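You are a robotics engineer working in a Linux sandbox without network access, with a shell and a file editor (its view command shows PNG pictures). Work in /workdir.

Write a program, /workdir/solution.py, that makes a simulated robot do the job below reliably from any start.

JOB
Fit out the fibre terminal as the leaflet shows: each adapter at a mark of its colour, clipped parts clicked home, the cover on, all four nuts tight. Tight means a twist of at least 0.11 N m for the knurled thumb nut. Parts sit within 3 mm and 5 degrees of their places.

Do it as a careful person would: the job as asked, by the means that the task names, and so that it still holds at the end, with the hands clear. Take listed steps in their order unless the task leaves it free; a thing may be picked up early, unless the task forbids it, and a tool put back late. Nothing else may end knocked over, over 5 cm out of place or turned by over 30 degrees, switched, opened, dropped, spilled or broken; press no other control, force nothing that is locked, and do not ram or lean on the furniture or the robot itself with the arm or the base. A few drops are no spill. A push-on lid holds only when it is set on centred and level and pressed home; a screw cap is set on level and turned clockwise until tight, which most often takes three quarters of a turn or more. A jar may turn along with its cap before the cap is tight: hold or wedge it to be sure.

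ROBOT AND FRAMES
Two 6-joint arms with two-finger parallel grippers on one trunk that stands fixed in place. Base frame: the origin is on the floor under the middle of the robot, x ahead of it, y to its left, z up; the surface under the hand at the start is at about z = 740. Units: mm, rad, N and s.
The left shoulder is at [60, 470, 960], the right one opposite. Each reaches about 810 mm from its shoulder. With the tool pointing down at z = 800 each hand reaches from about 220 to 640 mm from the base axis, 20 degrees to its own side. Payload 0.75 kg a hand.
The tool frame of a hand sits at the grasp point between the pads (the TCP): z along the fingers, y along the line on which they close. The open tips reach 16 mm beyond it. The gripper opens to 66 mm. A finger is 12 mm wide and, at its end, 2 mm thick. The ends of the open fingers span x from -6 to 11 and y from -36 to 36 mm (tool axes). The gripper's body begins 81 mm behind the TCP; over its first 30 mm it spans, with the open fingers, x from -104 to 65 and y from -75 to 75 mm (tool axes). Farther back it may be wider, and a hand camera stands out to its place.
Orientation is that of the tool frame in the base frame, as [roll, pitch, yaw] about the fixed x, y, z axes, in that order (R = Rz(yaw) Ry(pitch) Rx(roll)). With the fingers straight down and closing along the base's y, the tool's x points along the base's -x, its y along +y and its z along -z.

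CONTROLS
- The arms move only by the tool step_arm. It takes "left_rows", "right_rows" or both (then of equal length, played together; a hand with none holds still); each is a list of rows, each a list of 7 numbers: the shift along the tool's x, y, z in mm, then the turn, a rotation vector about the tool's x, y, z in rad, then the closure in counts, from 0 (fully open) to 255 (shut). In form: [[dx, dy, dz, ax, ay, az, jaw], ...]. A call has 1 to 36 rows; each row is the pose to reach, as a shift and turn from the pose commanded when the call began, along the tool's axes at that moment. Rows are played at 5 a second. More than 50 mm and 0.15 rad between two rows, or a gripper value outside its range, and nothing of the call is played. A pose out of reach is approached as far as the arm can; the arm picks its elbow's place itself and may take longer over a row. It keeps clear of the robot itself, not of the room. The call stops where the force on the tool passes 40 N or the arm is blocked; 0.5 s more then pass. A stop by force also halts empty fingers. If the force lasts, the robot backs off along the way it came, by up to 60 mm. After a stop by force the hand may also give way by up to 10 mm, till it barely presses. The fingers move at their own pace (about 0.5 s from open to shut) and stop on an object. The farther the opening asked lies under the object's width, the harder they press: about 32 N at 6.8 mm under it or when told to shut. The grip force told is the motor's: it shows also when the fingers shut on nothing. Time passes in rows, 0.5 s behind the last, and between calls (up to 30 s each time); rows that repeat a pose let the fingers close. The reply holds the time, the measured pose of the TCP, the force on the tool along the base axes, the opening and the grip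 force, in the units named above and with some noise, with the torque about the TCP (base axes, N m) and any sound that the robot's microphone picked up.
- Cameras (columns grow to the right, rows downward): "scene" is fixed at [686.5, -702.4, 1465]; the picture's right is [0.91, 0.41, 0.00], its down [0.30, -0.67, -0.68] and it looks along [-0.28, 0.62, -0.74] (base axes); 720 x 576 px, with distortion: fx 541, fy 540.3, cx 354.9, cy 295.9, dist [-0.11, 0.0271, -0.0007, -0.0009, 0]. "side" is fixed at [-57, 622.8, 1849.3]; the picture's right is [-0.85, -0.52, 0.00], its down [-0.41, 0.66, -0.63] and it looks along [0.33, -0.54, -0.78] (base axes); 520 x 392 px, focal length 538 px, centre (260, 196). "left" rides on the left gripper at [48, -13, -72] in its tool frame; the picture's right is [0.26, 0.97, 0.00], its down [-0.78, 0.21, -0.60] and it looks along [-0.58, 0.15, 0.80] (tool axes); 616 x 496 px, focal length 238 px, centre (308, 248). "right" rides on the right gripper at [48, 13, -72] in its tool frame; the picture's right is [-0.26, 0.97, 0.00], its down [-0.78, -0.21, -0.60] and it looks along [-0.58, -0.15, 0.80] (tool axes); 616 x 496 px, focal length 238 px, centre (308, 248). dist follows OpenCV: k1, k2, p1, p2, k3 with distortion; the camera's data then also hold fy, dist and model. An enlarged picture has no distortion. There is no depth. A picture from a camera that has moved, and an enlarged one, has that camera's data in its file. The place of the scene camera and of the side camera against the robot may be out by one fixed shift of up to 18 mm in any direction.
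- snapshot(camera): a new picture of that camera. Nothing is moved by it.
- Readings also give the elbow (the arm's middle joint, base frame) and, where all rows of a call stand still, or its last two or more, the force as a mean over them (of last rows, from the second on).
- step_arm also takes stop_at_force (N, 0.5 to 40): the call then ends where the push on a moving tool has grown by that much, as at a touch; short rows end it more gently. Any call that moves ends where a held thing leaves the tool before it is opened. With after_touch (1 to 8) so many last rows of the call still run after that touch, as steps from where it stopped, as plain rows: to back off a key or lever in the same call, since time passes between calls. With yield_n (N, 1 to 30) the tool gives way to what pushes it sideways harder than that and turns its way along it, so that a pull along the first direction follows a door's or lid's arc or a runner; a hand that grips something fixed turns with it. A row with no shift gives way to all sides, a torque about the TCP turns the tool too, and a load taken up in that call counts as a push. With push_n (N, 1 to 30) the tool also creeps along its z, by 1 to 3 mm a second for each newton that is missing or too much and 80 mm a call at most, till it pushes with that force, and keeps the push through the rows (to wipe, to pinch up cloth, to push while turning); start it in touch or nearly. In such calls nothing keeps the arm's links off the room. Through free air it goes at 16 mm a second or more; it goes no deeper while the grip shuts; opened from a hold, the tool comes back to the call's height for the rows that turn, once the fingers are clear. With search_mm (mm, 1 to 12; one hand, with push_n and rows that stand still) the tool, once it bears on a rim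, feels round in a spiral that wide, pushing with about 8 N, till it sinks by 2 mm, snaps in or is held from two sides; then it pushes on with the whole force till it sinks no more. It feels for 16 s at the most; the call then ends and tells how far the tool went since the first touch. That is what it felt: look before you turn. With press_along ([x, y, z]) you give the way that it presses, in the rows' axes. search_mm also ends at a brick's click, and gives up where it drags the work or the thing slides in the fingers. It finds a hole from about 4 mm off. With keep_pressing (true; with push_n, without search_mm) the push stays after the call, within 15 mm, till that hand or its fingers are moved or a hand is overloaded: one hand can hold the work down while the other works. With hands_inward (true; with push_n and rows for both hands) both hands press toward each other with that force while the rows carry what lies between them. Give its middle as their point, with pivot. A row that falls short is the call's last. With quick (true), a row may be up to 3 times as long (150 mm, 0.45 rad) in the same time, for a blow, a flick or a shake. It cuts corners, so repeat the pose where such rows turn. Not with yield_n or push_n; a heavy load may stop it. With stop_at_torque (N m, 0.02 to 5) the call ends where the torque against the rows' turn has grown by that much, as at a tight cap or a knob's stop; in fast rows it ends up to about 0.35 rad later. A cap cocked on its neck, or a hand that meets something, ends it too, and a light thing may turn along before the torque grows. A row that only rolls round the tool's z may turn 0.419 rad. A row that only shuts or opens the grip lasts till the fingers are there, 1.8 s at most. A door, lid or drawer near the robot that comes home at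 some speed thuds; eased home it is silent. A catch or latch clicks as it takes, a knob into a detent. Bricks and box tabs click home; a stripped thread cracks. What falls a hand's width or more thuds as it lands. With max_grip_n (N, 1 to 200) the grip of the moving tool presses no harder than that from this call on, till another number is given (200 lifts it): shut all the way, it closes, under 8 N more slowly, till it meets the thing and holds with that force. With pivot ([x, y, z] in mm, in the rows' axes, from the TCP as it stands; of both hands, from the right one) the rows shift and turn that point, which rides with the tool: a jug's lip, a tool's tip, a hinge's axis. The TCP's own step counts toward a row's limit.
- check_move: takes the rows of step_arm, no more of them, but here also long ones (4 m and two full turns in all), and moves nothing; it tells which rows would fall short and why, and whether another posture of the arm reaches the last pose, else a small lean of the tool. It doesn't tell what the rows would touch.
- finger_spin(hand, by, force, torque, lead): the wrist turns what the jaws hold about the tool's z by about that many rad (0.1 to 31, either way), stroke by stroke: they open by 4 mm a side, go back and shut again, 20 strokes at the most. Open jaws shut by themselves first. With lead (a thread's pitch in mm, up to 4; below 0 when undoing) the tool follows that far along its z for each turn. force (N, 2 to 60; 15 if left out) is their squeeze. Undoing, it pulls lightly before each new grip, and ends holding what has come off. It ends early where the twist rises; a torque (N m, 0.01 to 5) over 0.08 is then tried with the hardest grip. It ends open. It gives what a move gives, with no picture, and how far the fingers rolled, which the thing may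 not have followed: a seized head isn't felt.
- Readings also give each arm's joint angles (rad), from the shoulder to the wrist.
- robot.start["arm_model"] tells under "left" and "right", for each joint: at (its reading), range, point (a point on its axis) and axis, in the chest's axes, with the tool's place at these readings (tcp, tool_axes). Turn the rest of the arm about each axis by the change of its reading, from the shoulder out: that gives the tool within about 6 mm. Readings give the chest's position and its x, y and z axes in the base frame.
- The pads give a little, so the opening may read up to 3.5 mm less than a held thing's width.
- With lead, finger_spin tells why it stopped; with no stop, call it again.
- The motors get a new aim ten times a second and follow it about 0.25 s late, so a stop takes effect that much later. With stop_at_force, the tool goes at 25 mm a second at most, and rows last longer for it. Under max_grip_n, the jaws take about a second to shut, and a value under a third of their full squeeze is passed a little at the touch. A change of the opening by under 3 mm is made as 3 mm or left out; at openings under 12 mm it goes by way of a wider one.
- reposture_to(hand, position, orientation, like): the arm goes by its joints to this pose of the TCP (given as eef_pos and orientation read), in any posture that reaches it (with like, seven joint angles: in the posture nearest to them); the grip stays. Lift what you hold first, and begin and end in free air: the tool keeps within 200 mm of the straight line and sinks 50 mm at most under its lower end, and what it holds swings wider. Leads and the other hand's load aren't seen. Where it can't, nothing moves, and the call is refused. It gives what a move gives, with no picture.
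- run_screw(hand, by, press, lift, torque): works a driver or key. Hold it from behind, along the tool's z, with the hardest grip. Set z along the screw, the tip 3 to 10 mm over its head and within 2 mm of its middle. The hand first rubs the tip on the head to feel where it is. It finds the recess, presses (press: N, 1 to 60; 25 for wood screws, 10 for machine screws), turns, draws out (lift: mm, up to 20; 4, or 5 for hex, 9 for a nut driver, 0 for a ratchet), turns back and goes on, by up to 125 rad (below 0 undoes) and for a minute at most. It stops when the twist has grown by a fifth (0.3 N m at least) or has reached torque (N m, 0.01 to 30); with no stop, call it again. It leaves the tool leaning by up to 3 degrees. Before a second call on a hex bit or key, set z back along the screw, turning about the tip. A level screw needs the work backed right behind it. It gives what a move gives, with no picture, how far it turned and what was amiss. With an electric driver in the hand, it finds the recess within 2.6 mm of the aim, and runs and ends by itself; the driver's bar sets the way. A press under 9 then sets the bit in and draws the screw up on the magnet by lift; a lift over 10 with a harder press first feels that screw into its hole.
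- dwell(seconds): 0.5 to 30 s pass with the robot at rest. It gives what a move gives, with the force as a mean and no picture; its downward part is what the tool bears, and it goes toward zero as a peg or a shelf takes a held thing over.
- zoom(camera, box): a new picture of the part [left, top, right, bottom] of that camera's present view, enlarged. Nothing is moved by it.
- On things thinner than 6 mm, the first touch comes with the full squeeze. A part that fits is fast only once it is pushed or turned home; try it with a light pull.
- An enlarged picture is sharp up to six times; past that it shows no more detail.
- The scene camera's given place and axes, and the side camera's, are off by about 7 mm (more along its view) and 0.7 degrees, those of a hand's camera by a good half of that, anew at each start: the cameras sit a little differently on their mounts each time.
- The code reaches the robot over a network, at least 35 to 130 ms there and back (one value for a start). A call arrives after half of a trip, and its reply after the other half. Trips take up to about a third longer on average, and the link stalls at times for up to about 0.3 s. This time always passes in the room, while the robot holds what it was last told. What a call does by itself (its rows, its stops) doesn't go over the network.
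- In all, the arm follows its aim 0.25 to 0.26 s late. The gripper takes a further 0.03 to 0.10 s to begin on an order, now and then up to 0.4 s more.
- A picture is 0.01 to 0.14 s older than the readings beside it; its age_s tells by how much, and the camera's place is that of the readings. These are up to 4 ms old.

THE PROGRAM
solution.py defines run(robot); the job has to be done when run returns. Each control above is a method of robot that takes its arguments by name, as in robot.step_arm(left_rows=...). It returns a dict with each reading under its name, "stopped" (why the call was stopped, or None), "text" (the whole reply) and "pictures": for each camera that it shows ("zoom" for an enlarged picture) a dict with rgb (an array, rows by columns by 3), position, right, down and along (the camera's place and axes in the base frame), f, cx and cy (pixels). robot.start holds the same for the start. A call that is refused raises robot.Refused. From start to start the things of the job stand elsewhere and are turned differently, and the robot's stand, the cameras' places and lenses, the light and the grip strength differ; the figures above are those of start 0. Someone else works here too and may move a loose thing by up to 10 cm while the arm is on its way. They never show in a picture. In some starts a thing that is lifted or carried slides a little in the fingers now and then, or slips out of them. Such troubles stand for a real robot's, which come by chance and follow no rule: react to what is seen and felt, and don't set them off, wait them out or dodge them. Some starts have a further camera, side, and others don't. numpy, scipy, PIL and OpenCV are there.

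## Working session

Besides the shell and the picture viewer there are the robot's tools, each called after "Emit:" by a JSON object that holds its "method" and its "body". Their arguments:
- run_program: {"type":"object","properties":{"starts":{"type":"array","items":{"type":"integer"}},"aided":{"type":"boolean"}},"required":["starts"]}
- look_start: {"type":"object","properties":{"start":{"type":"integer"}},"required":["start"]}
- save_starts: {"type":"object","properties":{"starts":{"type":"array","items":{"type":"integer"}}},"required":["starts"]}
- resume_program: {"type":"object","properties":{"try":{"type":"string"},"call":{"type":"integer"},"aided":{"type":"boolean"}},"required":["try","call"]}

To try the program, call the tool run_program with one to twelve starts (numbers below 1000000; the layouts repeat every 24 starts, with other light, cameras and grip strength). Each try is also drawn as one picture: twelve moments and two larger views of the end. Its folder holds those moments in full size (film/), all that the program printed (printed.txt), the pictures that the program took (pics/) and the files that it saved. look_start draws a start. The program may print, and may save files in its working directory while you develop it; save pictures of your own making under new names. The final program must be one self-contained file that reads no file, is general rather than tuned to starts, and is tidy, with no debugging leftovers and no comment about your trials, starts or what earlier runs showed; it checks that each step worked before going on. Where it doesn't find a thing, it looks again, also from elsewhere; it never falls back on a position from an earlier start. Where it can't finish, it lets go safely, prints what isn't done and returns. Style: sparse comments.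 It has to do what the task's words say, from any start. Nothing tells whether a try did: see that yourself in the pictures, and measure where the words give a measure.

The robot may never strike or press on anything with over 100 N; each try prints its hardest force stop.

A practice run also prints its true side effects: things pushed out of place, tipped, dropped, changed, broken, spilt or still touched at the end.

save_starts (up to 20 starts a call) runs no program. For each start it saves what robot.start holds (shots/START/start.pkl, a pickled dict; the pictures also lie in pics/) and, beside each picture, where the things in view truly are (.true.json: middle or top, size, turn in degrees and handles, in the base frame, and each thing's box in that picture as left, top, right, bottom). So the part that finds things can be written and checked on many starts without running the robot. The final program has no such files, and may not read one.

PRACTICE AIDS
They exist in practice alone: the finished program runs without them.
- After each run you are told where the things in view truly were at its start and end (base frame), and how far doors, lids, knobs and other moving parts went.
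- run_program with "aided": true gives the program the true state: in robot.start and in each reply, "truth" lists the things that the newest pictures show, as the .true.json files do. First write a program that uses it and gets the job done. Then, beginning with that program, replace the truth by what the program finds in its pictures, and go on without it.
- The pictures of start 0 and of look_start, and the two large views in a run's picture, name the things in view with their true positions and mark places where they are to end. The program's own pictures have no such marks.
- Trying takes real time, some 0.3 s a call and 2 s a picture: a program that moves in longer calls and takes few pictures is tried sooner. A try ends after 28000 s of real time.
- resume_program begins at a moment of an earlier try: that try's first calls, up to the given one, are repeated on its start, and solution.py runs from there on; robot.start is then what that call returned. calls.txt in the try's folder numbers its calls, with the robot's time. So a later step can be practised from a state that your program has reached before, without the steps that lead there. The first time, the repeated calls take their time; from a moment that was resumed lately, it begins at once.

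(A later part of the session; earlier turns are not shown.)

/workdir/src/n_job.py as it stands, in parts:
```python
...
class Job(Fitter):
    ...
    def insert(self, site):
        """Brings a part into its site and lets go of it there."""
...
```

```bash
cd /workdir && cat src/l_survey.py
```

```text
# ---------------------------------------------------------------- calibrating and surveying

COARSE, FINE = ((280, 450, 620), 300), ((240, 365, 535, 660), 400)


class Surveyor(Bench):
    """Finds the shell, calibrates both arms on it, and then finds everything else."""

    def outlook(self, arms, point, distance, yaws=np.arange(12) * PI / 6, tilts=(0, 12, 24, 36, 48), towards=None):
        """The arm and tool pose that see a point most easily from that distance, or None."""
        relief, best = self.relief(), (np.inf, None)
        for arm in arms:
            out = heading(point - arm.chain.shoulder)
            ways = out + np.array([0, 0.7, -0.7, PI]) if towards is None else [towards]
            yaw, tilt, way = combos(yaws, rad(tilts), ways)
            tools = np.array([viewpoint(arm, point, distance, leaning(*a)) for a in zip(yaw, tilt, way)])
            cost = strain(arm, tools) + (tilt / 0.45) ** 2 + 0.05 * norm(arm.chain.ik(tools) - arm.q, axis=1)
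            cost[relief.clearance(tools, OPEN) < 12] = np.inf
            if cost.min() < best[0]:
                best = cost.min(), (arm, tools[cost.argmin()])
        return best[1]

    def veiled(self):
        """How much of the shell's usual support is left under the cover."""
        covers = [self.held] + self.seated()
        return 0.68 if any(part and part.kind is cover for part in covers) else 1.0

    def fitted_out(self):
        """The shell and what sits firmly in it, and the things in it that only hide these."""
        inside = [(site.kind.shape, site.at) for site in self.sites if site.done]
        return [(SHELL, HERE)] + [t for t in inside if t[0] is not HOLDER], [t for t in inside if t[0] is HOLDER]

    def find_shell(self, arms, guesses=()):
        """Looks over the bench until the shell shows; returns the arm, its view and the fit."""
        best = (0.62 * self.veiled(), None)
        for dx, dy in ((0, 0), (0, 120), (0, -120), (90, 60), (-90, -60), (-90, 200), (90, -200)):
            found = self.outlook(arms, self.W[:3, 3] + (dx, dy, 0), 340, yaws=(0, 0.5, -0.5))
            if found is not None and best[0] < (0.72 if guesses else 0.76) * self.veiled():
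                self.travel(*found, jaw=OPEN)
                view = snapshot(self.hand)
                for W in shell_candidates(view, TABLE) + list(guesses):
                    fit = fit_shell(view, W, *self.fitted_out(), widths=(2.5, 6))
                    SAY("first", fit.support, fit.count)
                    if fit.count > 150 and fit.support > best[0]:
                        best = fit.support, (self.hand, view, fit)
        if best[1] is None:
            raise Trouble("the shell is nowhere to be seen")
        return best[1]

    def varied_poses(self, arm, count, rng):
        """Tool poses that see the shell from postures as different as possible, the nearest first."""
        tools = np.array([viewpoint(arm, self.W[:3, 3], rng.uniform(215, 330),
                                    leaning(rng.uniform(-PI, PI), rng.uniform(0, 0.6), rng.uniform(-PI, PI)))
                          for _ in range(2500)])
        tools = tools[(strain(arm, tools) < 2.5) & (self.relief().clearance(tools, OPEN) > 15)]
        q = arm.chain.ik(tools) * [2, 2, 1.5, 1, 1, 0.5]
        chosen = [norm(q - arm.q * [2, 2, 1.5, 1, 1, 0.5], axis=1).argmin()]
        while len(chosen) < count:
            chosen.append(norm(q[:, None] - q[chosen], axis=2).min(1).argmax())
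        order = chosen[:1]
        while len(order) < len(set(chosen)):
            order.append(min(set(chosen) - set(order), key=lambda k: norm(q[k] - q[order[-1]])))
        return tools[order]

    def calibrate_arm(self, arm, rng):
        """Calibrates the arm on the shell; returns how blue its marks are in each good view."""
        marks = []
        for tool in self.varied_poses(arm, 8, rng):
            self.travel(arm, tool, jaw=OPEN)
            view = snapshot(arm)
            fit = fit_shell(view, self.W)
            for W in shell_candidates(view, TABLE):
                if fit.support < 0.72 and W[:3, 0] @ self.W[:3, 0] > 0.9:
                    fit = fit_shell(view, W, widths=(2.5, 6))
            if fit.support > 0.72:
                marks.append(blueness_of_marks(view, fit.T))
                arm.sightings.append((view.motors, fit.T, fit.info))
                fingers = fit_fingers(arm, view)
                if fingers.support > 0.9 and sum(seen[0] is None for seen in arm.sightings) < 3:
                    arm.sightings.append((None, fingers.T, fingers.info))
                self.shell.T, _ = calibrate(self.arms, self.W)
            SAY("cal", fit.support)
        return marks

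    def get_bearings(self):
        """Calibrates both arms on the shell and reads the colours of its marks."""
        rng = np.random.default_rng(0)
        self.shell.T = flat(420, -70, TABLE)
        self.set_ground(flat(560, 0), 2000, 75)
        for _ in range(3):
            arm, view, fit = self.find_shell(self.arms[:1])
            for each in self.arms:
                each.sightings = [(view.motors, fit.T, fit.info)] if each is arm else []
            self.shell.T, _ = calibrate(self.arms, view.camera @ fit.T)
            self.set_ground(flat(self.W[0, 3] + 160, 0), 2000, 60)
            marks = [self.calibrate_arm(arm, rng) for arm in self.arms]
            self.shell.T, misses = calibrate(self.arms, self.W)
            SAY("W", self.W[:3, 3], np.degrees(heading(self.W[:, 0])), "misses", misses.round(1).tolist())
            SAY([(np.degrees(arm.offset), gap(arm.told_mount, arm.mount) * [1, 1, 1, 57, 57, 57]) for arm in self.arms])
            if min(map(len, marks)) >= 5 and np.mean(misses < 7) > 0.8:
                return adapters_for(np.array(marks[0] + marks[1]))
        raise Trouble("the arms could not be calibrated on the shell")

    def set_ground(self, leaflet, width, unknown):
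        """Charts the platform and the leaflet, with a margin of height for things not yet found."""
        x, y = np.meshgrid(*(np.arange(n) + c for n, c in zip(MAP_SIZE[::-1], MAP_CORNER)), indexing="ij")
        local = apply(inv(leaflet), np.stack([x, y, 0 * x], -1))
        slope = np.clip(1.75 * (local[..., 0] + 8), 0, 280) * (np.abs(local[..., 1]) < width / 2)
        self.ground[:] = TABLE + np.maximum(slope, unknown)
        self.ground[:PLATFORM_X] = PLATFORM_TOP + unknown / 3

    def find_leaflet(self):
        for dy in (0, 90, -90):
            found = self.outlook(self.arms, self.W[:3, 3] + (220, dy, 0), 400, yaws=(0,))
            if found is not None:
                self.travel(*found, jaw=OPEN)
                leaflet, score = fit_leaflet(snapshot(found[0]), self.W)
                SAY("leaflet", leaflet[:2, 3], np.degrees(heading(leaflet[:, 0])), score)
                if score > 0.4:
                    return leaflet, 470
        return flat(self.W[0, 3] + 190, self.W[1, 3]), 2000

    def overlook(self, point, distance):
        """An enlarged picture of the bench round a point, with its patches, or None where no hand gets there."""
        found = self.outlook(self.arms, point, distance, yaws=(0, 0.3, -0.3))
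        found = found or self.outlook(self.arms, point, distance - 70)
        if found is None:
            return None
        self.travel(*found, jaw=OPEN)
        view = close_up(self.hand, point, 0.34 * distance)
        view.scale, view.known = view.f / norm(point - view.eye), self.around(point, within=200)
        view.masks = patches(view)
        return view

    def outside_shell(self, part):
        return shell_distance(apply(part.T, part.kind.hull), self.W[None, :2, 3], heading(self.W[:, :1])).min() > 0.3

    def lying(self, view, kinds, fallen=False):
        """Parts of these kinds that lie on the table in a view and are not known yet, each with its support."""
        known = self.relief().fine

        def open_ground(P):
            sight = P[:, None] + (view.eye - P)[:, None] * np.linspace(0, 0.6, 12)[:, None]
            hidden = (look_up(known, sight) > np.maximum(sight[..., 2], self.ground.min()) + 1).any(1)
            return ~hidden & (P[:, 0] > 195) & (P[:, 0] < 780) & (np.abs(P[:, 1]) < 620)

        found = [(fit.support, Part(kind, levelled(kind, fit.world))) for kind in kinds
                 for fit in spot(view, kind, rests_of(kind, fallen), open_ground)]
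        return [(support, part) for support, part in found if support > 0.45 and self.outside_shell(part)
                and not any(overlap(part, other) for other in self.loose)]

    def second_looks(self, found, fallen=False):
        """The best of these finds, the doubtful ones fitted again in pictures of their own."""
        results = []
        for support, part in sorted(found, key=lambda c: -c[0]):
            kind = part.kind
            if any(other.kind is kind and overlap(part, other) for _, other in results) or len(results) > 3:
                continue
            view = close_up(self.hand, part.middle, kind.radius + 14) if support < 0.9 else None
            if view is not None:
                fit = fit_lying(view, kind, part.T, rests_of(kind, fallen), self.around(part.middle))
                LOG(view, fit, "second %.2f %s" % (support, kind.name))
                SAY("  second look", kind.name, support, fit.support, part.middle)
                support, part = (support + 2 * fit.support) / 3, Part(kind, levelled(kind, fit.world))
            results.append((support, part))
        return results

    def perching(self, view, kind, last, under_last):
        """Parts of a kind that may lie on or against other things: at stray patches of their colour, or under the last place."""
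        relief, half, found = self.relief(), kind.shape.size.min() / 2, []
        cramped = lambda P: look_up(self.usable, P) * (look_up(relief.room, P) < kind.radius)
        levels = TABLE + half + np.arange(60.0, -1, -1)[:, None]
        lines = [view.ground(uv, levels) for uv in strays(view, kind, cramped)]
        lines += [apply(last.T, kind.shape.centre) * [1, 1, 0] + Z * levels] if under_last else []
        for line in lines:
            middle = line[np.r_[line[:-1, 2] < look_up(relief.fine, line[:-1]) + half - 3, True].argmax()]
            close = None if any(support > 0.8 for support, _ in found) else close_up(self.hand, middle, 1.3 * kind.radius + 12)
            if close is not None:
                fit = fit_tumbled(close, kind, middle, last.T[:3, :3], self.around(middle))
                LOG(close, fit, "perched " + kind.name)
                part = Part(kind, fit.world)
                part.perched = not (lies_flat(kind, part.T) and self.outside_shell(part))
                part.T = part.T if part.perched else levelled(kind, part.T)
                hull = apply(part.T, kind.hull)
                over = hull[:, 2] - look_up(relief.fine, hull)
                colour = filled(view, kind, part.T, view.masks[kind.shape.material[0]][-1])
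                SAY("  tumbled", kind.name, fit.support, part.middle, part.T[2, :3], part.perched, colour, over.min(), np.mean(over < -10))
                if (over.min() < 9 and np.mean(over < -10) < 0.35
                        and all(norm(part.middle - other.middle) > half for other in self.parts()[1:])):
                    found.append((fit.support * min(colour / 0.65, 1), part))
        return found

    def missing(self):
        kinds = [part.kind for part in self.loose + self.seated()]
        return [kind for kind in LOOSE if kinds.count(kind) < kind.count]

    def adopt(self, candidates, least):
        for support, part in sorted(candidates, key=lambda c: -c[0]):
            doubts = sum(other.kind is part.kind and overlap(part, other) for other in self.mirages)
            rivals = [other for other in self.loose if other.kind is part.kind or not part.perched]
            if support > least + 0.07 * doubts and part.kind in self.missing() and not any(overlap(part, o) for o in rivals):
                self.loose.append(part)
                SAY("found", part.kind.name, support, part.middle, part.T[2, :3])

    def tiles(self, xs, reach):
        """Points to look at that cover the bench, in a winding order."""
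        return [np.array([x, self.centre_y + y, TABLE]) for k, y in enumerate(range(-reach, reach + 1, 200))
                for x in xs[::(-1) ** k]]

    def search(self, last):
        """Looks for a missing part round where it last was, then in the shell and all over the bench."""
        kind, near, candidates = last.kind, np.r_[last.middle[:2], TABLE], []
        ring = [near + 90 * rot(Z * a)[0] for a in np.arange(4) * PI / 2]
        tiles = sorted(self.tiles(*COARSE) + self.tiles(*FINE), key=lambda point: norm(point - near))
        for k, point in enumerate([near] + ring + [self.W[:3, 3]] + tiles):
            view = self.overlook(point, 300 if k < 6 else 370) if kind in self.missing() else None
            if view is not None:
                candidates += self.second_looks(self.lying(view, [kind], True), True)
                self.adopt(candidates, 0.72)
                if kind in self.missing() and k < 6:
                    candidates += [(support - 0.06, part) for support, part in self.perching(view, kind, last, k == 0)]
                    self.adopt(candidates, 0.72)
        self.adopt(candidates, 0.62)

    def recheck(self, point):
        """Marks the parts round a point that no longer lie where they did."""
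        found = self.outlook(self.arms, np.r_[point[:2], TABLE], 300)
        if found is not None:
            self.travel(*found, jaw=OPEN)
            for part in self.loose:
                if norm((part.middle - point)[:2]) < 130 and self.sight_part(found[0], part) is None:
                    part.lost = True

    def survey(self):
        self.centre_y, leaflet = self.W[1, 3], self.find_leaflet()
        self.set_ground(*leaflet, 45)
        views = (self.overlook(point, 400) for point in self.tiles(*COARSE))
        candidates = [found for view in views if view for found in self.lying(view, LOOSE)]
        self.adopt(candidates, 0.8)
        doubtful = [np.r_[part.middle[:2], TABLE] for _, part in sorted(candidates, key=lambda c: -c[0])
                    if part.kind in self.missing() and not any(overlap(part, other) for other in self.loose)]
        for point in doubtful[:4] + self.tiles(*FINE):
            view = self.overlook(point, 350) if self.missing() else None
            if view is not None:
                candidates += self.second_looks(self.lying(view, self.missing()))
                self.adopt(candidates, 0.8)
        self.adopt(candidates, 0.62)
        self.set_ground(*leaflet, 0)
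        middles = np.array([part.middle for part in self.loose + [self.shell]])
        cv2.fillConvexPoly(self.usable, cv2.convexHull(cells(middles).copy()), 1)
        self.usable = cv2.dilate(self.usable, disc(12))


def blueness_of_marks(view, T):
    """How much bluer than green each slot's mark looks; not a number where it is hidden."""
    marks, eye = np.array([(x, MARK_Y, 4.05) for x in SLOTS]), inv(T)[:3, 3]
    uv = view.project(apply(T, marks))
    colours = view.sample(uv[None])[0]
    return np.where(view.shows(uv) & (SHELL.cast(eye, marks - eye)[2] == MARK), colours[:, 2] - colours[:, 1], np.nan)


def adapters_for(blueness):
    """The kind of adapter that each slot's mark asks for."""
    if np.isnan(blueness).all(0).any():
        raise Trouble("a slot's mark was never in view")
    rank = np.argsort(np.argsort(-np.nanmedian(blueness, 0)))
    SAY("marks", np.nanmedian(blueness, 0), np.isfinite(blueness).sum(0))
    return [blue_adapter if r < blue_adapter.count else green_adapter for r in rank]
```

```bash
cd /workdir && cat src/m_seat.py src/n_job.py
```

```text
# ---------------------------------------------------------------- seating parts

STILL_HELD = spread((1, 0.7, 0.3), (0.5, 0.7, 1.0)), (((0.7, 0.5, 0.2), 0.5, 0.001, 0.6),)
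SLID = spread((4, 0.7, 4), (0.7, 9, 1.2)), (((2.5, 0.5, 2.5), (0.5, 6, 0.7), 0.001, 1.5), (0.6, (0.3, 2, 0.4), 0.003, 0.6))


class Seater(Surveyor):
    """Brings held parts into their sites."""

    def sight_shell(self, arm):
        """Fits the shell from where the hand is, as that arm sees it."""
        view, (things, others) = snapshot(arm), self.fitted_out()
        others += [] if self.held is None else [(self.held.kind.shape, inv(self.W) @ view.tool @ self.grasp)]
        edges = lambda T: Edges(view, things, T, others, floor=HERE)
        start, fits = inv(view.camera) @ self.W, []
        for stages in ([(1.5, 0.6, 0.005, 1.2)], [((9, 9, 1), (0.2, 0.2, 4), 0.003, 2.2), (2, 0.8, 0.005, 1.2)]):
            T = hunt(edges, start, SHELL.centre, stages, 500 if len(stages) == 1 else 3000)
            fits.append(refine([edges(T)], T, start, spread((20, 20, 2), (0.5, 0.5, 8)), (2, 1, 0.6)))
            if fits[-1].support > 0.74 * self.veiled():
                break
        fit = max(fits, key=lambda fit: fit.support)
        LOG(view, fit, "shell")
        SAY("  shell %.2f" % fit.support, fit.count, gap(self.W, view.camera @ fit.T) * [1, 1, 1, 57, 57, 57])
        if fit.support < 0.62 * self.veiled():
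            raise Lost(self.shell)
        self.shell.T = view.camera @ fit.T

    def sight_held(self, arm):
        """Fits the part in the fingers, first where it was and then as if it had slid between the pads."""
        kind = self.held.kind
        view = close_up(arm, apply(arm.tool @ self.grasp, kind.shape.centre), kind.radius + 6)
        T = view.tool @ self.grasp
        near, far = (fit_thing(view, kind.shape, T, self.around(T[:3, 3]), info, stages, axes=view.tool[:3, :3])
                     for info, stages in (STILL_HELD, SLID))
        fit = far if far.support > near.support + (0.12 if kind is splitter else 0.07) else near
        LOG(view, fit, "held " + kind.name)
        SAY("  held %.2f %.2f" % (near.support, far.support), gap(T, near.world) * [1, 1, 1, 57, 57, 57], gap(T, far.world) * [1, 1, 1, 57, 57, 57])
        self.grasp = inv(view.tool) @ fit.world
        if fit.support < (0.5 if kind is splitter else 0.6) or (fit.world[2, 2] < np.cos(rad(12)) and view.tool[2, 2] < -0.99):
            raise Trouble("the " + kind.name + " has shifted in the fingers")

    def home_tool(self, arm, site):
        """The tool pose at which the held part sits in its site, with the camera over the shell if that is easy."""
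        options = site_tools(site, self.W)
        inward = options[:, :3, 0] @ (self.W[:3, 3] - apply(self.W, site.at[:3, 3]))
        best = options[(strain(arm, options) - inward / 400).argmin()]
        R = (inv(self.W @ site.at) @ best @ self.grasp)[:3, :3]
        yaw = heading(R[:, 0]) if site.kind.round else round(heading(R[:, 0]) / PI) * PI
        return self.W @ site.at @ turned(Z, yaw) @ inv(self.grasp)

    def shows_seated(self, arm, site):
        self.sight_shell(arm)
        T = self.W @ site.at
        view = close_up(arm, apply(T, site.kind.shape.centre), site.kind.radius + 6)
        if view is None:
            return False
        others = [(shape, at) for shape, at in self.around(T[:3, 3]) if norm(at - T) > 0.1]
        loose = 2 if site.kind is nut and not site.tight else 0
        fit = fit_thing(view, site.kind.shape, shifted(T, Z * loose), others, spread((0.7, 0.7, 1 + loose), 0.7),
                        (((0.5, 0.5, 0.5 + loose), 0.5, 0.003, 0.7),))
        LOG(view, fit, "seat " + site.kind.name)
        SAY("  seat %.2f" % fit.support, gap(T, fit.world) * [1, 1, 1, 57, 57, 57])
        off = gap(T, fit.world)[:3]
        if loose and fit.support > 0.65 and off[2] > 3.5 and site.turn > TURNS:
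            site.turn = 0.0  # it has not taken the thread
        return fit.support > 0.65 and norm(off) < 3 + 2.5 * loose

    def confirm(self, site):
        """Looks for the site's part in its place, from where the hand is and then from other sides."""
        if not self.setbacks and self.shows_seated(self.hand, site):
            return
        point = apply(self.W @ site.at, site.kind.shape.centre)
        for yaw in CHANCE.uniform(0, PI) + np.arange(3) * 2 * PI / 3:
            found = self.outlook(self.arms, point, 150 + site.kind.radius / 2, yaws=yaw + np.array([-0.5, 0, 0.5]))
            if found is not None:
                self.travel(*found, jaw=OPEN)
                if self.shows_seated(found[0], site):
                    return
        site.filled = False
        self.loose.append(Part(site.kind, self.W @ site.at))
        raise Lost(self.loose[-1])

    def push(self, arm, aim, force, aside=np.zeros(3)):
        """The command that bears down with that force from a little under the tool's present height."""
        sunk = shifted(aim, aside + Z * (arm.tool[2, 3] - 2.5 - aim[2, 3]))
        way = np.clip((arm.chain.ik(shifted(aim, 2 * aside - Z * 6)) - arm.chain.ik(aim)) / 0.002, -1, 1)
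        return arm.command(arm.chain.ik(sunk), way) + arm.lead(-Z * force)

    def wriggle(self, arm, aim):
        """Eases a part that has caught high up and bears down on it again from other sides; returns whether it sinks."""
        caught = arm.tool[2, 3]
        aim = shifted(aim, Z * (caught - aim[2, 3]))
        tip = pose(apply(aim, Z * TIP))
        for lean, k, sign in product((0, 1), (0, 1), (1, -1)):
            axis = sign * self.W[:3, k]
            moved = tip @ turned(axis, rad(3)) @ inv(tip) @ aim if lean else shifted(aim, 1.5 * axis)
            arm.glide([arm.chain.ik(shifted(moved, Z * 2.5))] * 2, rest=False)
            for _ in range(2):
                arm.play([self.push(arm, moved, 3)] * 2)
            SAY("   wriggle", lean, k, sign, arm.tool[2, 3] - caught)
            if arm.tool[2, 3] < caught - 1.5:
                return True
        return False

    def press(self, arm, home, aim, most):
        """Pushes down ever harder, rocking where the part sticks, until it snaps; returns whether it did."""
        snaps, height = arm.snaps, lambda: arm.tool[2, 3] - home[2, 3]
        for force in np.arange(4, most + 1, 4):
            for _ in range(5):
                before = height()
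                arm.play([self.push(arm, aim, force)] * 2)
                SAY("   F", force, gap(home, arm.tool)[:3] * [1, 1, -1], arm.force, arm.heard())
                if arm.snaps > snaps:
                    return True
                if height() > before - 0.8:
                    break
            if force in (4, 12) and height() > (2.0 if force == 4 else 0.5):
                ways = [0 * X] + [3.5 * sign * self.W[:3, k] for k in (0, 1) for sign in (1, -1)]
                arm.play([self.push(arm, aim, force, way) for way in ways[::-1] for _ in range(3)])
                SAY("   rock", gap(home, arm.tool)[:3] * [1, 1, -1], arm.force, arm.heard())
            if arm.snaps > snaps or (height() > 5 and not self.wriggle(arm, aim)):
                break
        return arm.snaps > snaps

    def enter(self, arm, site):
        """Lowers the held part until it is in its guides; returns the tool's home pose and the aim for it."""
        kind, bias = site.kind, np.zeros(3)
        bite = 1.0 if kind is nut else 1.5 if kind is splitter else 2.5
        self.travel(arm, shifted(self.home_tool(arm, site), Z * (site.entry + 10)))
        for _ in range(8):
            self.check_hold(arm)
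            self.sight_shell(arm)
            self.sight_held(arm)
            home = self.home_tool(arm, site)
            guided = apply(self.grasp, kind.guided)
            aim = arm.settle_over(shifted(home, Z * (site.entry + 3)), guided, 0.6, 5)
            aim = shifted(aim, bias - Z * (site.entry + 3))
            arm.glide([arm.chain.ik(shifted(aim, Z * (site.entry + h))) for h in (1, -1, -bite - 0.5, -bite - 2)], rest=False)
            SAY("  tap", gap(home, arm.tool)[:3] * [1, 1, -1], "entry", site.entry, arm.force, arm.heard())
            if arm.tool[2, 3] - home[2, 3] > site.entry - bite:
                arm.play([self.push(arm, aim, 2)] * 2)
                SAY("  tap2", gap(home, arm.tool)[:3] * [1, 1, -1])
            miss = (apply(arm.tool, guided) - apply(home, guided)) * [1, 1, 0]
            if arm.tool[2, 3] - home[2, 3] < site.entry - bite or norm(miss, axis=1).max() < 0.7:
                return home, aim
            bias = np.clip(bias - 0.4 * miss.mean(0), -1.5, 1.5)
            arm.slide(shifted(home, Z * (site.entry + 10)), 6)
        raise Trouble("the " + kind.name + " does not go in")


# ---------------------------------------------------------------- nuts

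THREAD, TURNS, STROKE, TWIST = 4.8, 12 * PI, 2.8, 0.2
NUT_JAW, ROLL = 32.0, np.eye(6)[5]


class Fitter(Seater):
    def round_nut(self, arm, at, roll, pad):
        """The upright tool pose with a nut that far along the pads and the wrist rolled so."""
        R = leaning(0)
        for _ in range(3):
            T = pose(at - R @ (pad, 0, TIP + 7), R)
            R = R @ rot(Z * wrap(roll - arm.chain.ik(T)[5]))
        return T

    def sight_nut(self, arm, at):
        view = close_up(arm, at + Z * 7, 20)
        stages = (((3, 3, 0.5), 0.1, 0.001, 1.4), ((0.8, 0.8, 0.3), 0.1, 0.001, 0.6))
        fit = view and fit_thing(view, NUT, pose(at), [(SHELL, self.W)], spread((6, 6, 0.5), 0.5), stages)
        LOG(view, fit, "nut")
        if not fit or fit.support < 0.65:
            raise Trouble("the nut is not on its stud")
        SAY("  nut %.2f" % fit.support, fit.world[:3, 3] - at, "in tool", apply(inv(view.tool), fit.world[:3, 3]))
        return np.r_[fit.world[:2, 3], at[2]]

    def regrip(self, arm, at, roll, pad):
        """Rolls the open fingers back and shuts them on the nut that stands about there."""
        arm.play([np.r_[arm.aim[:5], roll - arm.offset[5]]], jaw=NUT_JAW)
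        at = self.sight_nut(arm, at)
        tool = self.round_nut(arm, at, roll, pad)
        if (np.abs(gap(tool, arm.tool)[:3]) > (1.2, 2, 2)).any():
            arm.settle_over(tool, [Z * TIP], 1.1, 3)
        arm.stay(3, jaw=0)
        if abs(arm.opening - 17) > 2.5:
            arm.stay(2, jaw=NUT_JAW)
            raise Trouble("the fingers missed the nut")
        return at

    def bearing_down(self, arm, force):
        """What to add to the command so that the hand holds the shell still while it turns a nut."""
        return self.push(arm, arm.tool, force) - arm.command(arm.q)

    def spin(self, arm, site, by):
        """One stroke on a nut that should still run freely; returns whether it was felt to bind."""
        start, rest, aim = arm.q[5], arm.aim, arm.aim + self.bearing_down(arm, 3)
        before = arm.tool  #DEV
        whole = arm.play([aim + ROLL * a for a in np.linspace(0, by, int(by / 0.3) + 2)], stop_at_torque=0.25)
        binds, turn = not whole or arm.twist > np.median(arm.drags) + TWIST, arm.q[5] - start
        arm.drags += [] if binds else [arm.twist]
        site.turn += turn
        SAY("spin %.2f" % site.turn, (arm.tool - before)[:3, 3], "F", arm.force, "twist", arm.twist, arm.opening)
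        arm.play([rest + ROLL * turn])
        arm.stay(2, jaw=NUT_JAW)
        return binds

    def wind(self, arm, site, at):
        """Turns the nut bit by bit until it holds or the pads ride up its knurl; returns the twist that it took."""
        start, rest, tool = arm.q[5], arm.aim, arm.tool
        aim, twists, openings = rest + self.bearing_down(arm, 7), [0.0], [arm.opening]
        for turn in np.arange(0.2, 2.7, 0.2):
            pivoted = arm.chain.ik(pose(at) @ turned(Z, -turn) @ pose(-at) @ tool) - arm.chain.ik(tool)
            free = arm.play([aim + pivoted])
            twists.append(arm.twist - np.median(arm.drags))
            openings.append(arm.opening)
            held = np.convolve(twists, (0.5, 0.5), "valid").max()
            SAY("   wind %.2f" % (site.turn + arm.q[5] - start), twists[-1], arm.opening, apply(arm.tool @ inv(tool), at) - at, arm.force)
            slipping = held > TWIST and (twists[-1] < held - 0.05 or arm.opening > min(openings) + 0.6)
            if not free or slipping or held > 1.5 * TWIST or arm.opening < 14.5:
                break
        site.turn += arm.q[5] - start
        arm.play([rest + pivoted])
        arm.stay(2, jaw=NUT_JAW)
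        return held

    def tighten(self, site):
        """Screws down the nut that sits on its stud, until it holds the twist."""
        arm, at, snug = self.hand, apply(self.W, site.at[:3, 3]), False
        if norm(apply(arm.tool, Z * (TIP + 7)) - at) > 20:
            arm = fitters(self.arms, site, self.W, (1.3, np.inf))[0]
            self.travel(arm, self.round_nut(arm, at + Z * 22, -STROKE, 0), jaw=NUT_JAW)
        seat, winds = at[2], 0
        try:
            while not site.tight and winds < 6:
                at[2], free = seat + max(THREAD * (1 - site.turn / TURNS), 0), TURNS - 0.4 - site.turn
                if free > 0.5 and not snug:
                    at = self.regrip(arm, at, -STROKE, 0.8)
                    snug = self.spin(arm, site, min(free, 2 * STROKE))
                else:
                    at = self.regrip(arm, at, -1.3 + CHANCE.uniform(-1, 1) * (self.setbacks > 0), PAD_X)
                    site.tight, snug, winds = self.wind(arm, site, at) > TWIST - 0.01 * winds, False, winds + 1
                self.shell.T = shifted(self.W, (at - apply(self.W, site.at[:3, 3])) * [1, 1, 0])
        finally:
            arm.slide(shifted(arm.tool, Z * 30), 10, jaw=NUT_JAW)
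        if not site.tight:
            raise Trouble("the nut does not come tight")


# ---------------------------------------------------------------- the job

class Job(Fitter):
    def planner(self, part):
        return Planner(self.arms, lambda T: self.relief(part, [] if T is None else [Part(part.kind, T)]), part.kind)

    def shell_grip(self, goal):
        """An arm and grip with which the shell can be taken here and let go at the goal."""
        options = []
        for arm in self.arms:
            grips = carrying_grips(shell_kind, self.W).feasible(arm, self.relief())
            if len(grips):
                ends = goal @ inv(self.W) @ grips.tools
                cost = grips.cost + strain(arm, ends) + 9 * (np.abs(arm.chain.ik(ends) - arm.chain.ik(grips.tools))[:, 5] > 2.5)
                cost[Relief(self.ground, self.usable, []).clearance(ends, grips.opening) < 3] = np.inf
                options.append((cost.min(), arm, grips[cost.argmin()]))
        cost, arm, grip = min(options, key=lambda option: option[0], default=(np.inf, None, None))
        return (arm, grip) if cost < 6 else None

    def clearing(self, part, goal):
        """The best move that takes a part out of the shell's way."""
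        def in_the_way(spots):
            return swept_distance(spots, self.W, goal[None, :2, 3], yaws)[0] < 16 + part.kind.radius

        yaws = np.array([heading(self.W[:, 0]) + wrap(heading(goal[:, 0]) - heading(self.W[:, 0]))])
        around, without = self.relief(), self.relief(part, [Part(shell_kind, goal)])
        moves = [move for arm in self.arms
                 for move in carries(arm, part.kind, part.T, around, without, near_shoulders(self.arms, in_the_way))]
        return min(moves, key=lambda move: move.cost, default=None)

    def place_shell(self):
        """Draws the shell to where every site is within reach, after clearing its way."""
        sites = [site for site in self.sites if not site.done]
        self.rescue()
        places = shell_places(self.arms, self.W, sites, self.loose, self.usable)[:60]
        for limit, (goal, blockers) in product((1.1, 1.3, 3), places):
            if not all(fitters(self.arms, site, goal, (limit,)) for site in sites):
                continue
            if np.allclose(goal[:2], self.W[:2], atol=0.5):
                return
            found = self.shell_grip(goal)
            if found and all(self.clearing(part, goal) for part in blockers):
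                break
        else:
            raise Trouble("there is no place for the shell within reach")
        SAY("shell goal", goal[:2, 3], np.degrees(heading(goal[:, 0])), [part.kind.name for part in blockers])
        for part in blockers:
            moves = (self.clearing(part, goal) for _ in range(3))
            if not any(move and self.carry(part, move) for move in moves):
                raise Trouble("the shell's way cannot be cleared")
        arm, grip = found
        if not self.pick(arm, self.shell, grip):
            raise Trouble("the shell stands a little differently")
        start, turn = self.W, wrap(heading(goal[:, 0]) - heading(self.W[:, 0]))
        count = int(max(norm((goal - start)[:2, 3]) / 9, abs(turn) / 0.06)) + 2
        way = [shifted(start, (goal - start)[:3, 3] * s + Z * 3) @ turned(Z, turn * s) for s in np.linspace(0, 1, count)]
        arm.glide([arm.chain.ik(W @ inv(self.grasp)) for W in way + way[-1:] + [shifted(way[-1], -Z * 3.5)]])
        self.shell.T = levelled(shell_kind, arm.tool @ self.grasp)
        self.let_go(arm, rise=70)
        self.sight_shell(arm)

    def rescue(self):
        """Lays what has fallen on other things back on the table, unless it has fallen into its place."""
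        site = next(site for site in self.sites if not site.done)
        for part in [part for part in self.loose if part.perched]:
            kind, place = part.kind, Part(site.kind, self.W @ site.at)
            off, R = part.middle - place.middle, place.T[:3, :3].T @ part.T[:3, :3]
            if (kind is site.kind and not kind.clicks and not site.filled and norm(off[:2]) < 2.5
                    and off[2] < (site.entry + 1 if kind is nut else 2.5) and R[2, 2] > 0.99
                    and (kind.round or abs(R[0, 0]) > 0.99)):
                site.filled = True
                self.loose.remove(part)
                continue
            options = (self.planner(part).moves(part.T, self.arms, tip) for tip in (False, False, False, True))
            if not any(moves and self.carry(part, moves[0]) for moves in options):
                self.mirages.append(part)
                raise Lost(part)

    def fetch(self, site):
        """Takes a part for the site, after setting it upright and within reach if need be; returns the arm."""
        takers = fitters(self.arms, site, self.W)
        for _ in range(20):
            parts = sorted((part for part in self.loose if part.kind is site.kind),
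                           key=lambda part: norm(part.middle - self.W[:3, 3]))
            routes = ((part, self.planner(part).route(part.T, takers, depth)) for depth in range(5) for part in parts)
            part, route = next((pair for pair in routes if pair[1] is not None), (None, None))
            if part is None:
                raise Trouble("no " + site.kind.name + " can be taken")
            if route:
                SAY("carry", part.kind.name, len(route), np.degrees(route[0].grip.tilt), route[0].T[:2, 3])
                self.carry(part, route[0])
            else:
                arm, grip = self.planner(part).take(part.T, takers) or (None, None)
                if arm and self.pick(arm, part, grip):
                    return arm
        raise Trouble("the " + site.kind.name + " could not be set upright within reach")

    def insert(self, site):
        """Brings a part into its site and lets go of it there."""
        kind, arm = site.kind, self.fetch(site)
        part, snaps = self.held, arm.snaps
        for attempt in range(3):
            home, aim = self.enter(arm, site)
            if kind is nut:
                site.turn, site.tight = 0.0, False
                arm.play([arm.command(arm.q)])
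                self.spin(arm, site, STROKE - arm.q[5])
                self.held, site.filled = None, True
                return self.loose.remove(part)
            if arm.snaps == snaps:
                self.press(arm, home, aim, 24 if kind.clicks else 8)
            self.check_hold(arm)
            if arm.snaps > snaps or (not kind.clicks and arm.tool[2, 3] < home[2, 3] + 3):
                self.let_go(arm)
                self.loose.remove(part)
                site.filled = True
                return
            height = arm.tool[2, 3] - home[2, 3]
            arm.slide(shifted(home, Z * (site.entry + 10)), 4)
            if kind.alike and kind.clicks and height < (4 if attempt else 0.5):
                part.T = kind.upended(part.T)
                raise Trouble("the " + kind.name + " does not click, so it is upside down")
        raise Trouble("the " + kind.name + " does not go home")

    def install(self, site):
        if not site.filled and not any(part.kind is site.kind for part in self.loose):
            self.search(Part(site.kind, self.W @ site.at))
        self.rescue()
        if not site.filled:
            ahead = [other for other in self.sites if not other.done] if site.kind in (deck, cover) else [site]
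            if not all(fitters(self.arms, other, self.W) for other in ahead):
                self.place_shell()
            self.insert(site)
        elif site.kind is nut and not site.tight:
            self.confirm(site)
        if site.kind is nut and not site.tight:
            self.tighten(site)
        if not site.kind.clicks:
            self.confirm(site)
        elif not site.done:
            site.done = True
            self.sight_shell(self.hand)
        site.done = True

    def recover(self):
        """Frees the hand and brings what is known of the bench up to date."""
        arm, part = self.hand, self.held
        near, bumped = arm.tool[:3, 3], arm.stop and "left the tool" not in arm.stop
        if part is self.shell or (part is not None and self.dropped(arm)):
            part.T, part.lost = arm.tool @ self.grasp, True
            if part is self.shell:
                part.T = levelled(shell_kind, part.T)
            self.let_go(arm)
        elif part is not None:
            self.set_down(arm, shifted(self.taken_at, Z * 0.7))
        if self.shell.lost or bumped or self.setbacks in (4, 8):
            arm.stay(3, jaw=OPEN)
            _, view, fit = self.find_shell(self.arms, [self.W])
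            self.shell.T, self.shell.lost = view.camera @ fit.T, False
        if self.setbacks in (3, 6):
            self.recheck(near)
        for part in [part for part in self.loose if part.lost]:
            self.loose.remove(part)
            self.search(part)

    def persist(self, step, *arguments, tries=12):
        """Runs a step, and after each trouble puts things in order and runs it again."""
        for self.setbacks in range(tries):
            try:
                if self.setbacks and self.sites:
                    self.recover()
                return step(*arguments)
            except (Trouble, self.robot.Refused) as error:
                trouble = str(error)
                print("Trying again:", trouble)
                SAY("  at call", self.robot.n)
        raise Trouble(trouble)

    def prepare(self):
        self.sites = leaflet_steps(self.get_bearings())
        self.survey()

    def work(self):
        self.persist(self.prepare, tries=2)
        self.persist(self.place_shell)
        for site in self.sites:
            MARK_STEP(self, site)
            self.persist(self.install, site)

    def finish(self):
        """Puts back whatever is still held and takes both hands away."""
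        if self.held is not None:
            self.persist(self.recover, tries=2)
        for arm in self.arms:
            self.persist(self.park, arm, tries=2)


def run(robot):
    job = Job(robot)
    for stage in (job.work, job.finish):
        try:
            stage()
        except Trouble as trouble:
            print("Stopped:", trouble)
    left = [site.kind.name for site in job.sites if not site.done]
    print("Not done: " + (", ".join(left) or "any step") if left or not job.sites else "The terminal is fitted out.")
```

```bash
cd /workdir && nproc && free -g && df -h /workdir | tail -1 && cat dev/x5.py dev/lib.py dev/tr.sh dev/show.sh && ls runs | tail -12 && cat > solution.py <<'E'
import sys; sys.path.insert(0,'/workdir/dev')
from x8 import full as run
E
python3 dev/build.py /tmp/built.py
```

```text
2
               total        used        free      shared  buff/cache   available
Mem:               3           0           3           0           0           3
Swap:              0           0           0
/dev/vda        252G  3.7G   78G   5% /
from lib import *
import traceback,copy,time
Arm.heard=lambda a:[l for l in a.text.split('\n') if not l.startswith(('left','right','time','chest','stops so'))]
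class Proxy:
    def __init__(s,r,n=0): s._r=r; s.n=n; s.start=r.start; s.Refused=r.Refused; s.t=0
    def __getattr__(s,k):
        f=getattr(s._r,k)
        def g(**a):
            s.n+=1; r=f(**a); s.t=r.get('time_s',s.t)
            if r.get('stopped') or k in('finger_spin',) or 'heard' in r['text'] or 'short' in r['text'] or 'would meet' in r['text']:
                SAY('  [%d %s]'%(s.n,k),[l for l in r['text'].split('\n') if 'short' in l or 'meet' in l or not l.startswith(('left','right','time','chest','stops so'))])
            return r
        return g
def save(b,name):
    r=b.robot; b.robot=None
    for a in b.arms: a.robot=None; a.sightings=[]
    b.calls=r.n
    kinds={id(k):k.name for k in LOOSE+(shell_kind,)}
    class P(pickle.Pickler):
        def persistent_id(s,o): return kinds.get(id(o))
    g,u=b.ground,b.usable
    import gzip
    with gzip.open(name,'wb',compresslevel=1) as f: P(f).dump(b.__dict__)
    b.robot=r
    for a in b.arms: a.robot=r
def load(name,cls,robot=None):
    import gzip
    kinds={k.name:k for k in LOOSE+(shell_kind,)}
    class U(pickle.Unpickler):
        def persistent_load(s,i): return kinds[i]
    b=cls.__new__(cls); b.__dict__.update(U(gzip.open(name,'rb')).load())
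    if robot is not None:
        b.robot=Proxy(robot,b.calls)
        for a in b.arms: a.robot=b.robot; a.snaps=0; a.take(robot.start)
    return b
def pic(v): return dict(rgb=v.rgb,f=v.f,cx=v.c[0]+.5,cy=v.c[1]+.5,motors=v.motors,opening=v.opening)
import glob,sys,pickle,json
for _f in sorted(glob.glob('/workdir/src/*.py')):
    exec(compile(open(_f).read(),_f,'exec'),globals())
np.set_printoptions(suppress=True,linewidth=200,precision=2)
from mont import mont
def campose(p):
    u,_,v=np.linalg.svd(np.c_[p['right'],p['down'],p['along']])
    return pose(p['position'],u@v)
def draw(view,edges,T,met=None,scale=1,img=None):
    if img is None: img=cv2.resize(view.rgb[:,:,::-1],None,fx=scale,fy=scale,interpolation=cv2.INTER_CUBIC).copy()
    uv=view.project(apply(T,edges.P))
    for k,p in enumerate(uv):
        c=(0,255,255) if met is None else ((0,255,0) if met[k]>0.25 else (0,0,255))
        cv2.circle(img,tuple(((p+0.5)*scale*16-8).astype(int)),12,c,-1,cv2.LINE_AA,4)
    return img
import os
_n=[0]
def SAY(*a): print(*[('%.2f'%x if isinstance(x,(float,np.floating)) else x) for x in a],flush=True)
def LOG(view,fit,tag):
    _n[0]+=1
    try:
        img=(255*(view.rgb[:,:,::-1]/255.)**0.7).astype(np.uint8).copy()
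        if hasattr(fit,'edges'): draw(view,fit.edges[0],fit.T,fit.met,img=img)
        cv2.putText(img,'%d %s %.2f/%d'%(_n[0],tag,fit.support,fit.count),(4,22),0,0.8,(0,255,255),2)
        os.makedirs('dbg',exist_ok=True); cv2.imwrite('dbg/%03d.jpg'%_n[0],img)
    except Exception as e: print('LOG',e)
def DEV(f,*a):
    try: f(*a)
    except Trouble as e: SAY('  dev trouble',e)
def MARK_STEP(b,site): pass
_LOG=LOG
def LOG(view,fit,tag):
    if not fit: return
    _LOG(view,fit,tag)
    try:
        d=dict(tag=tag,n=_n[0],f=view.f,c=view.c,tool=view.tool,camera=view.camera,opening=view.opening,world=view.camera@fit.T if not hasattr(fit,'world') else fit.world,support=fit.support,png=cv2.imencode('.jpg',view.rgb,[1,96])[1],blind=np.packbits(view.blind))
        pickle.dump(d,open('dbg/%03d.pkl'%_n[0],'wb'))
    except Exception as e: print('LOG',e)
#!/bin/bash
# troubles of a run
grep -h -e '^===' -e '^Trying' -e '^Stopped' -e 'stopped in' -e 'thud' -e '^found' -e '^INJECTED' -e 'crack' -e Traceback -e '^Not done' -e '^The term' /workdir/runs/$1/printed.txt | sed -n '/^===/,$p' | sed -e 's/ real .*//' -e 's/; the commanded.*//' -e "s/\['stopped in row [0-9]* (\(.\)[a-z]* hand):/\1/" -e 's/Trying again: /! /' -e 's/=== site /#/' -e 's/ call / c/' -e 's/ t \([0-9]*\)\.[0-9]*/ t\1/' | uniq -c | sed 's/^ *1 //; s/^ *//' | awk '/^#/{printf "\n%s",$0; next}{printf " | %s",$0}' | awk '{ if (index($0,"|")) {if(n)print ""; print; n=0} else {printf "%s; ",$0; n=1}}' | cut -c1-${2:-700}; echo
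#!/bin/bash
# show.sh run [from] [to] : condensed log
grep -v '^$' /workdir/runs/$1*/printed.txt -h | sed -n "/^=== site ${2:-0} /,/^=== site ${3:-99} /p" | grep -v -e '  dry' -e '  down' | cut -c1-${4:-150}
032_start2
032_start3
033_start12
034_start12
035_start13
035_start14
035_start15
035_start16
035_start5
035_start6
036_start14
037_start14
2297 lines; longest 131
unused run
```

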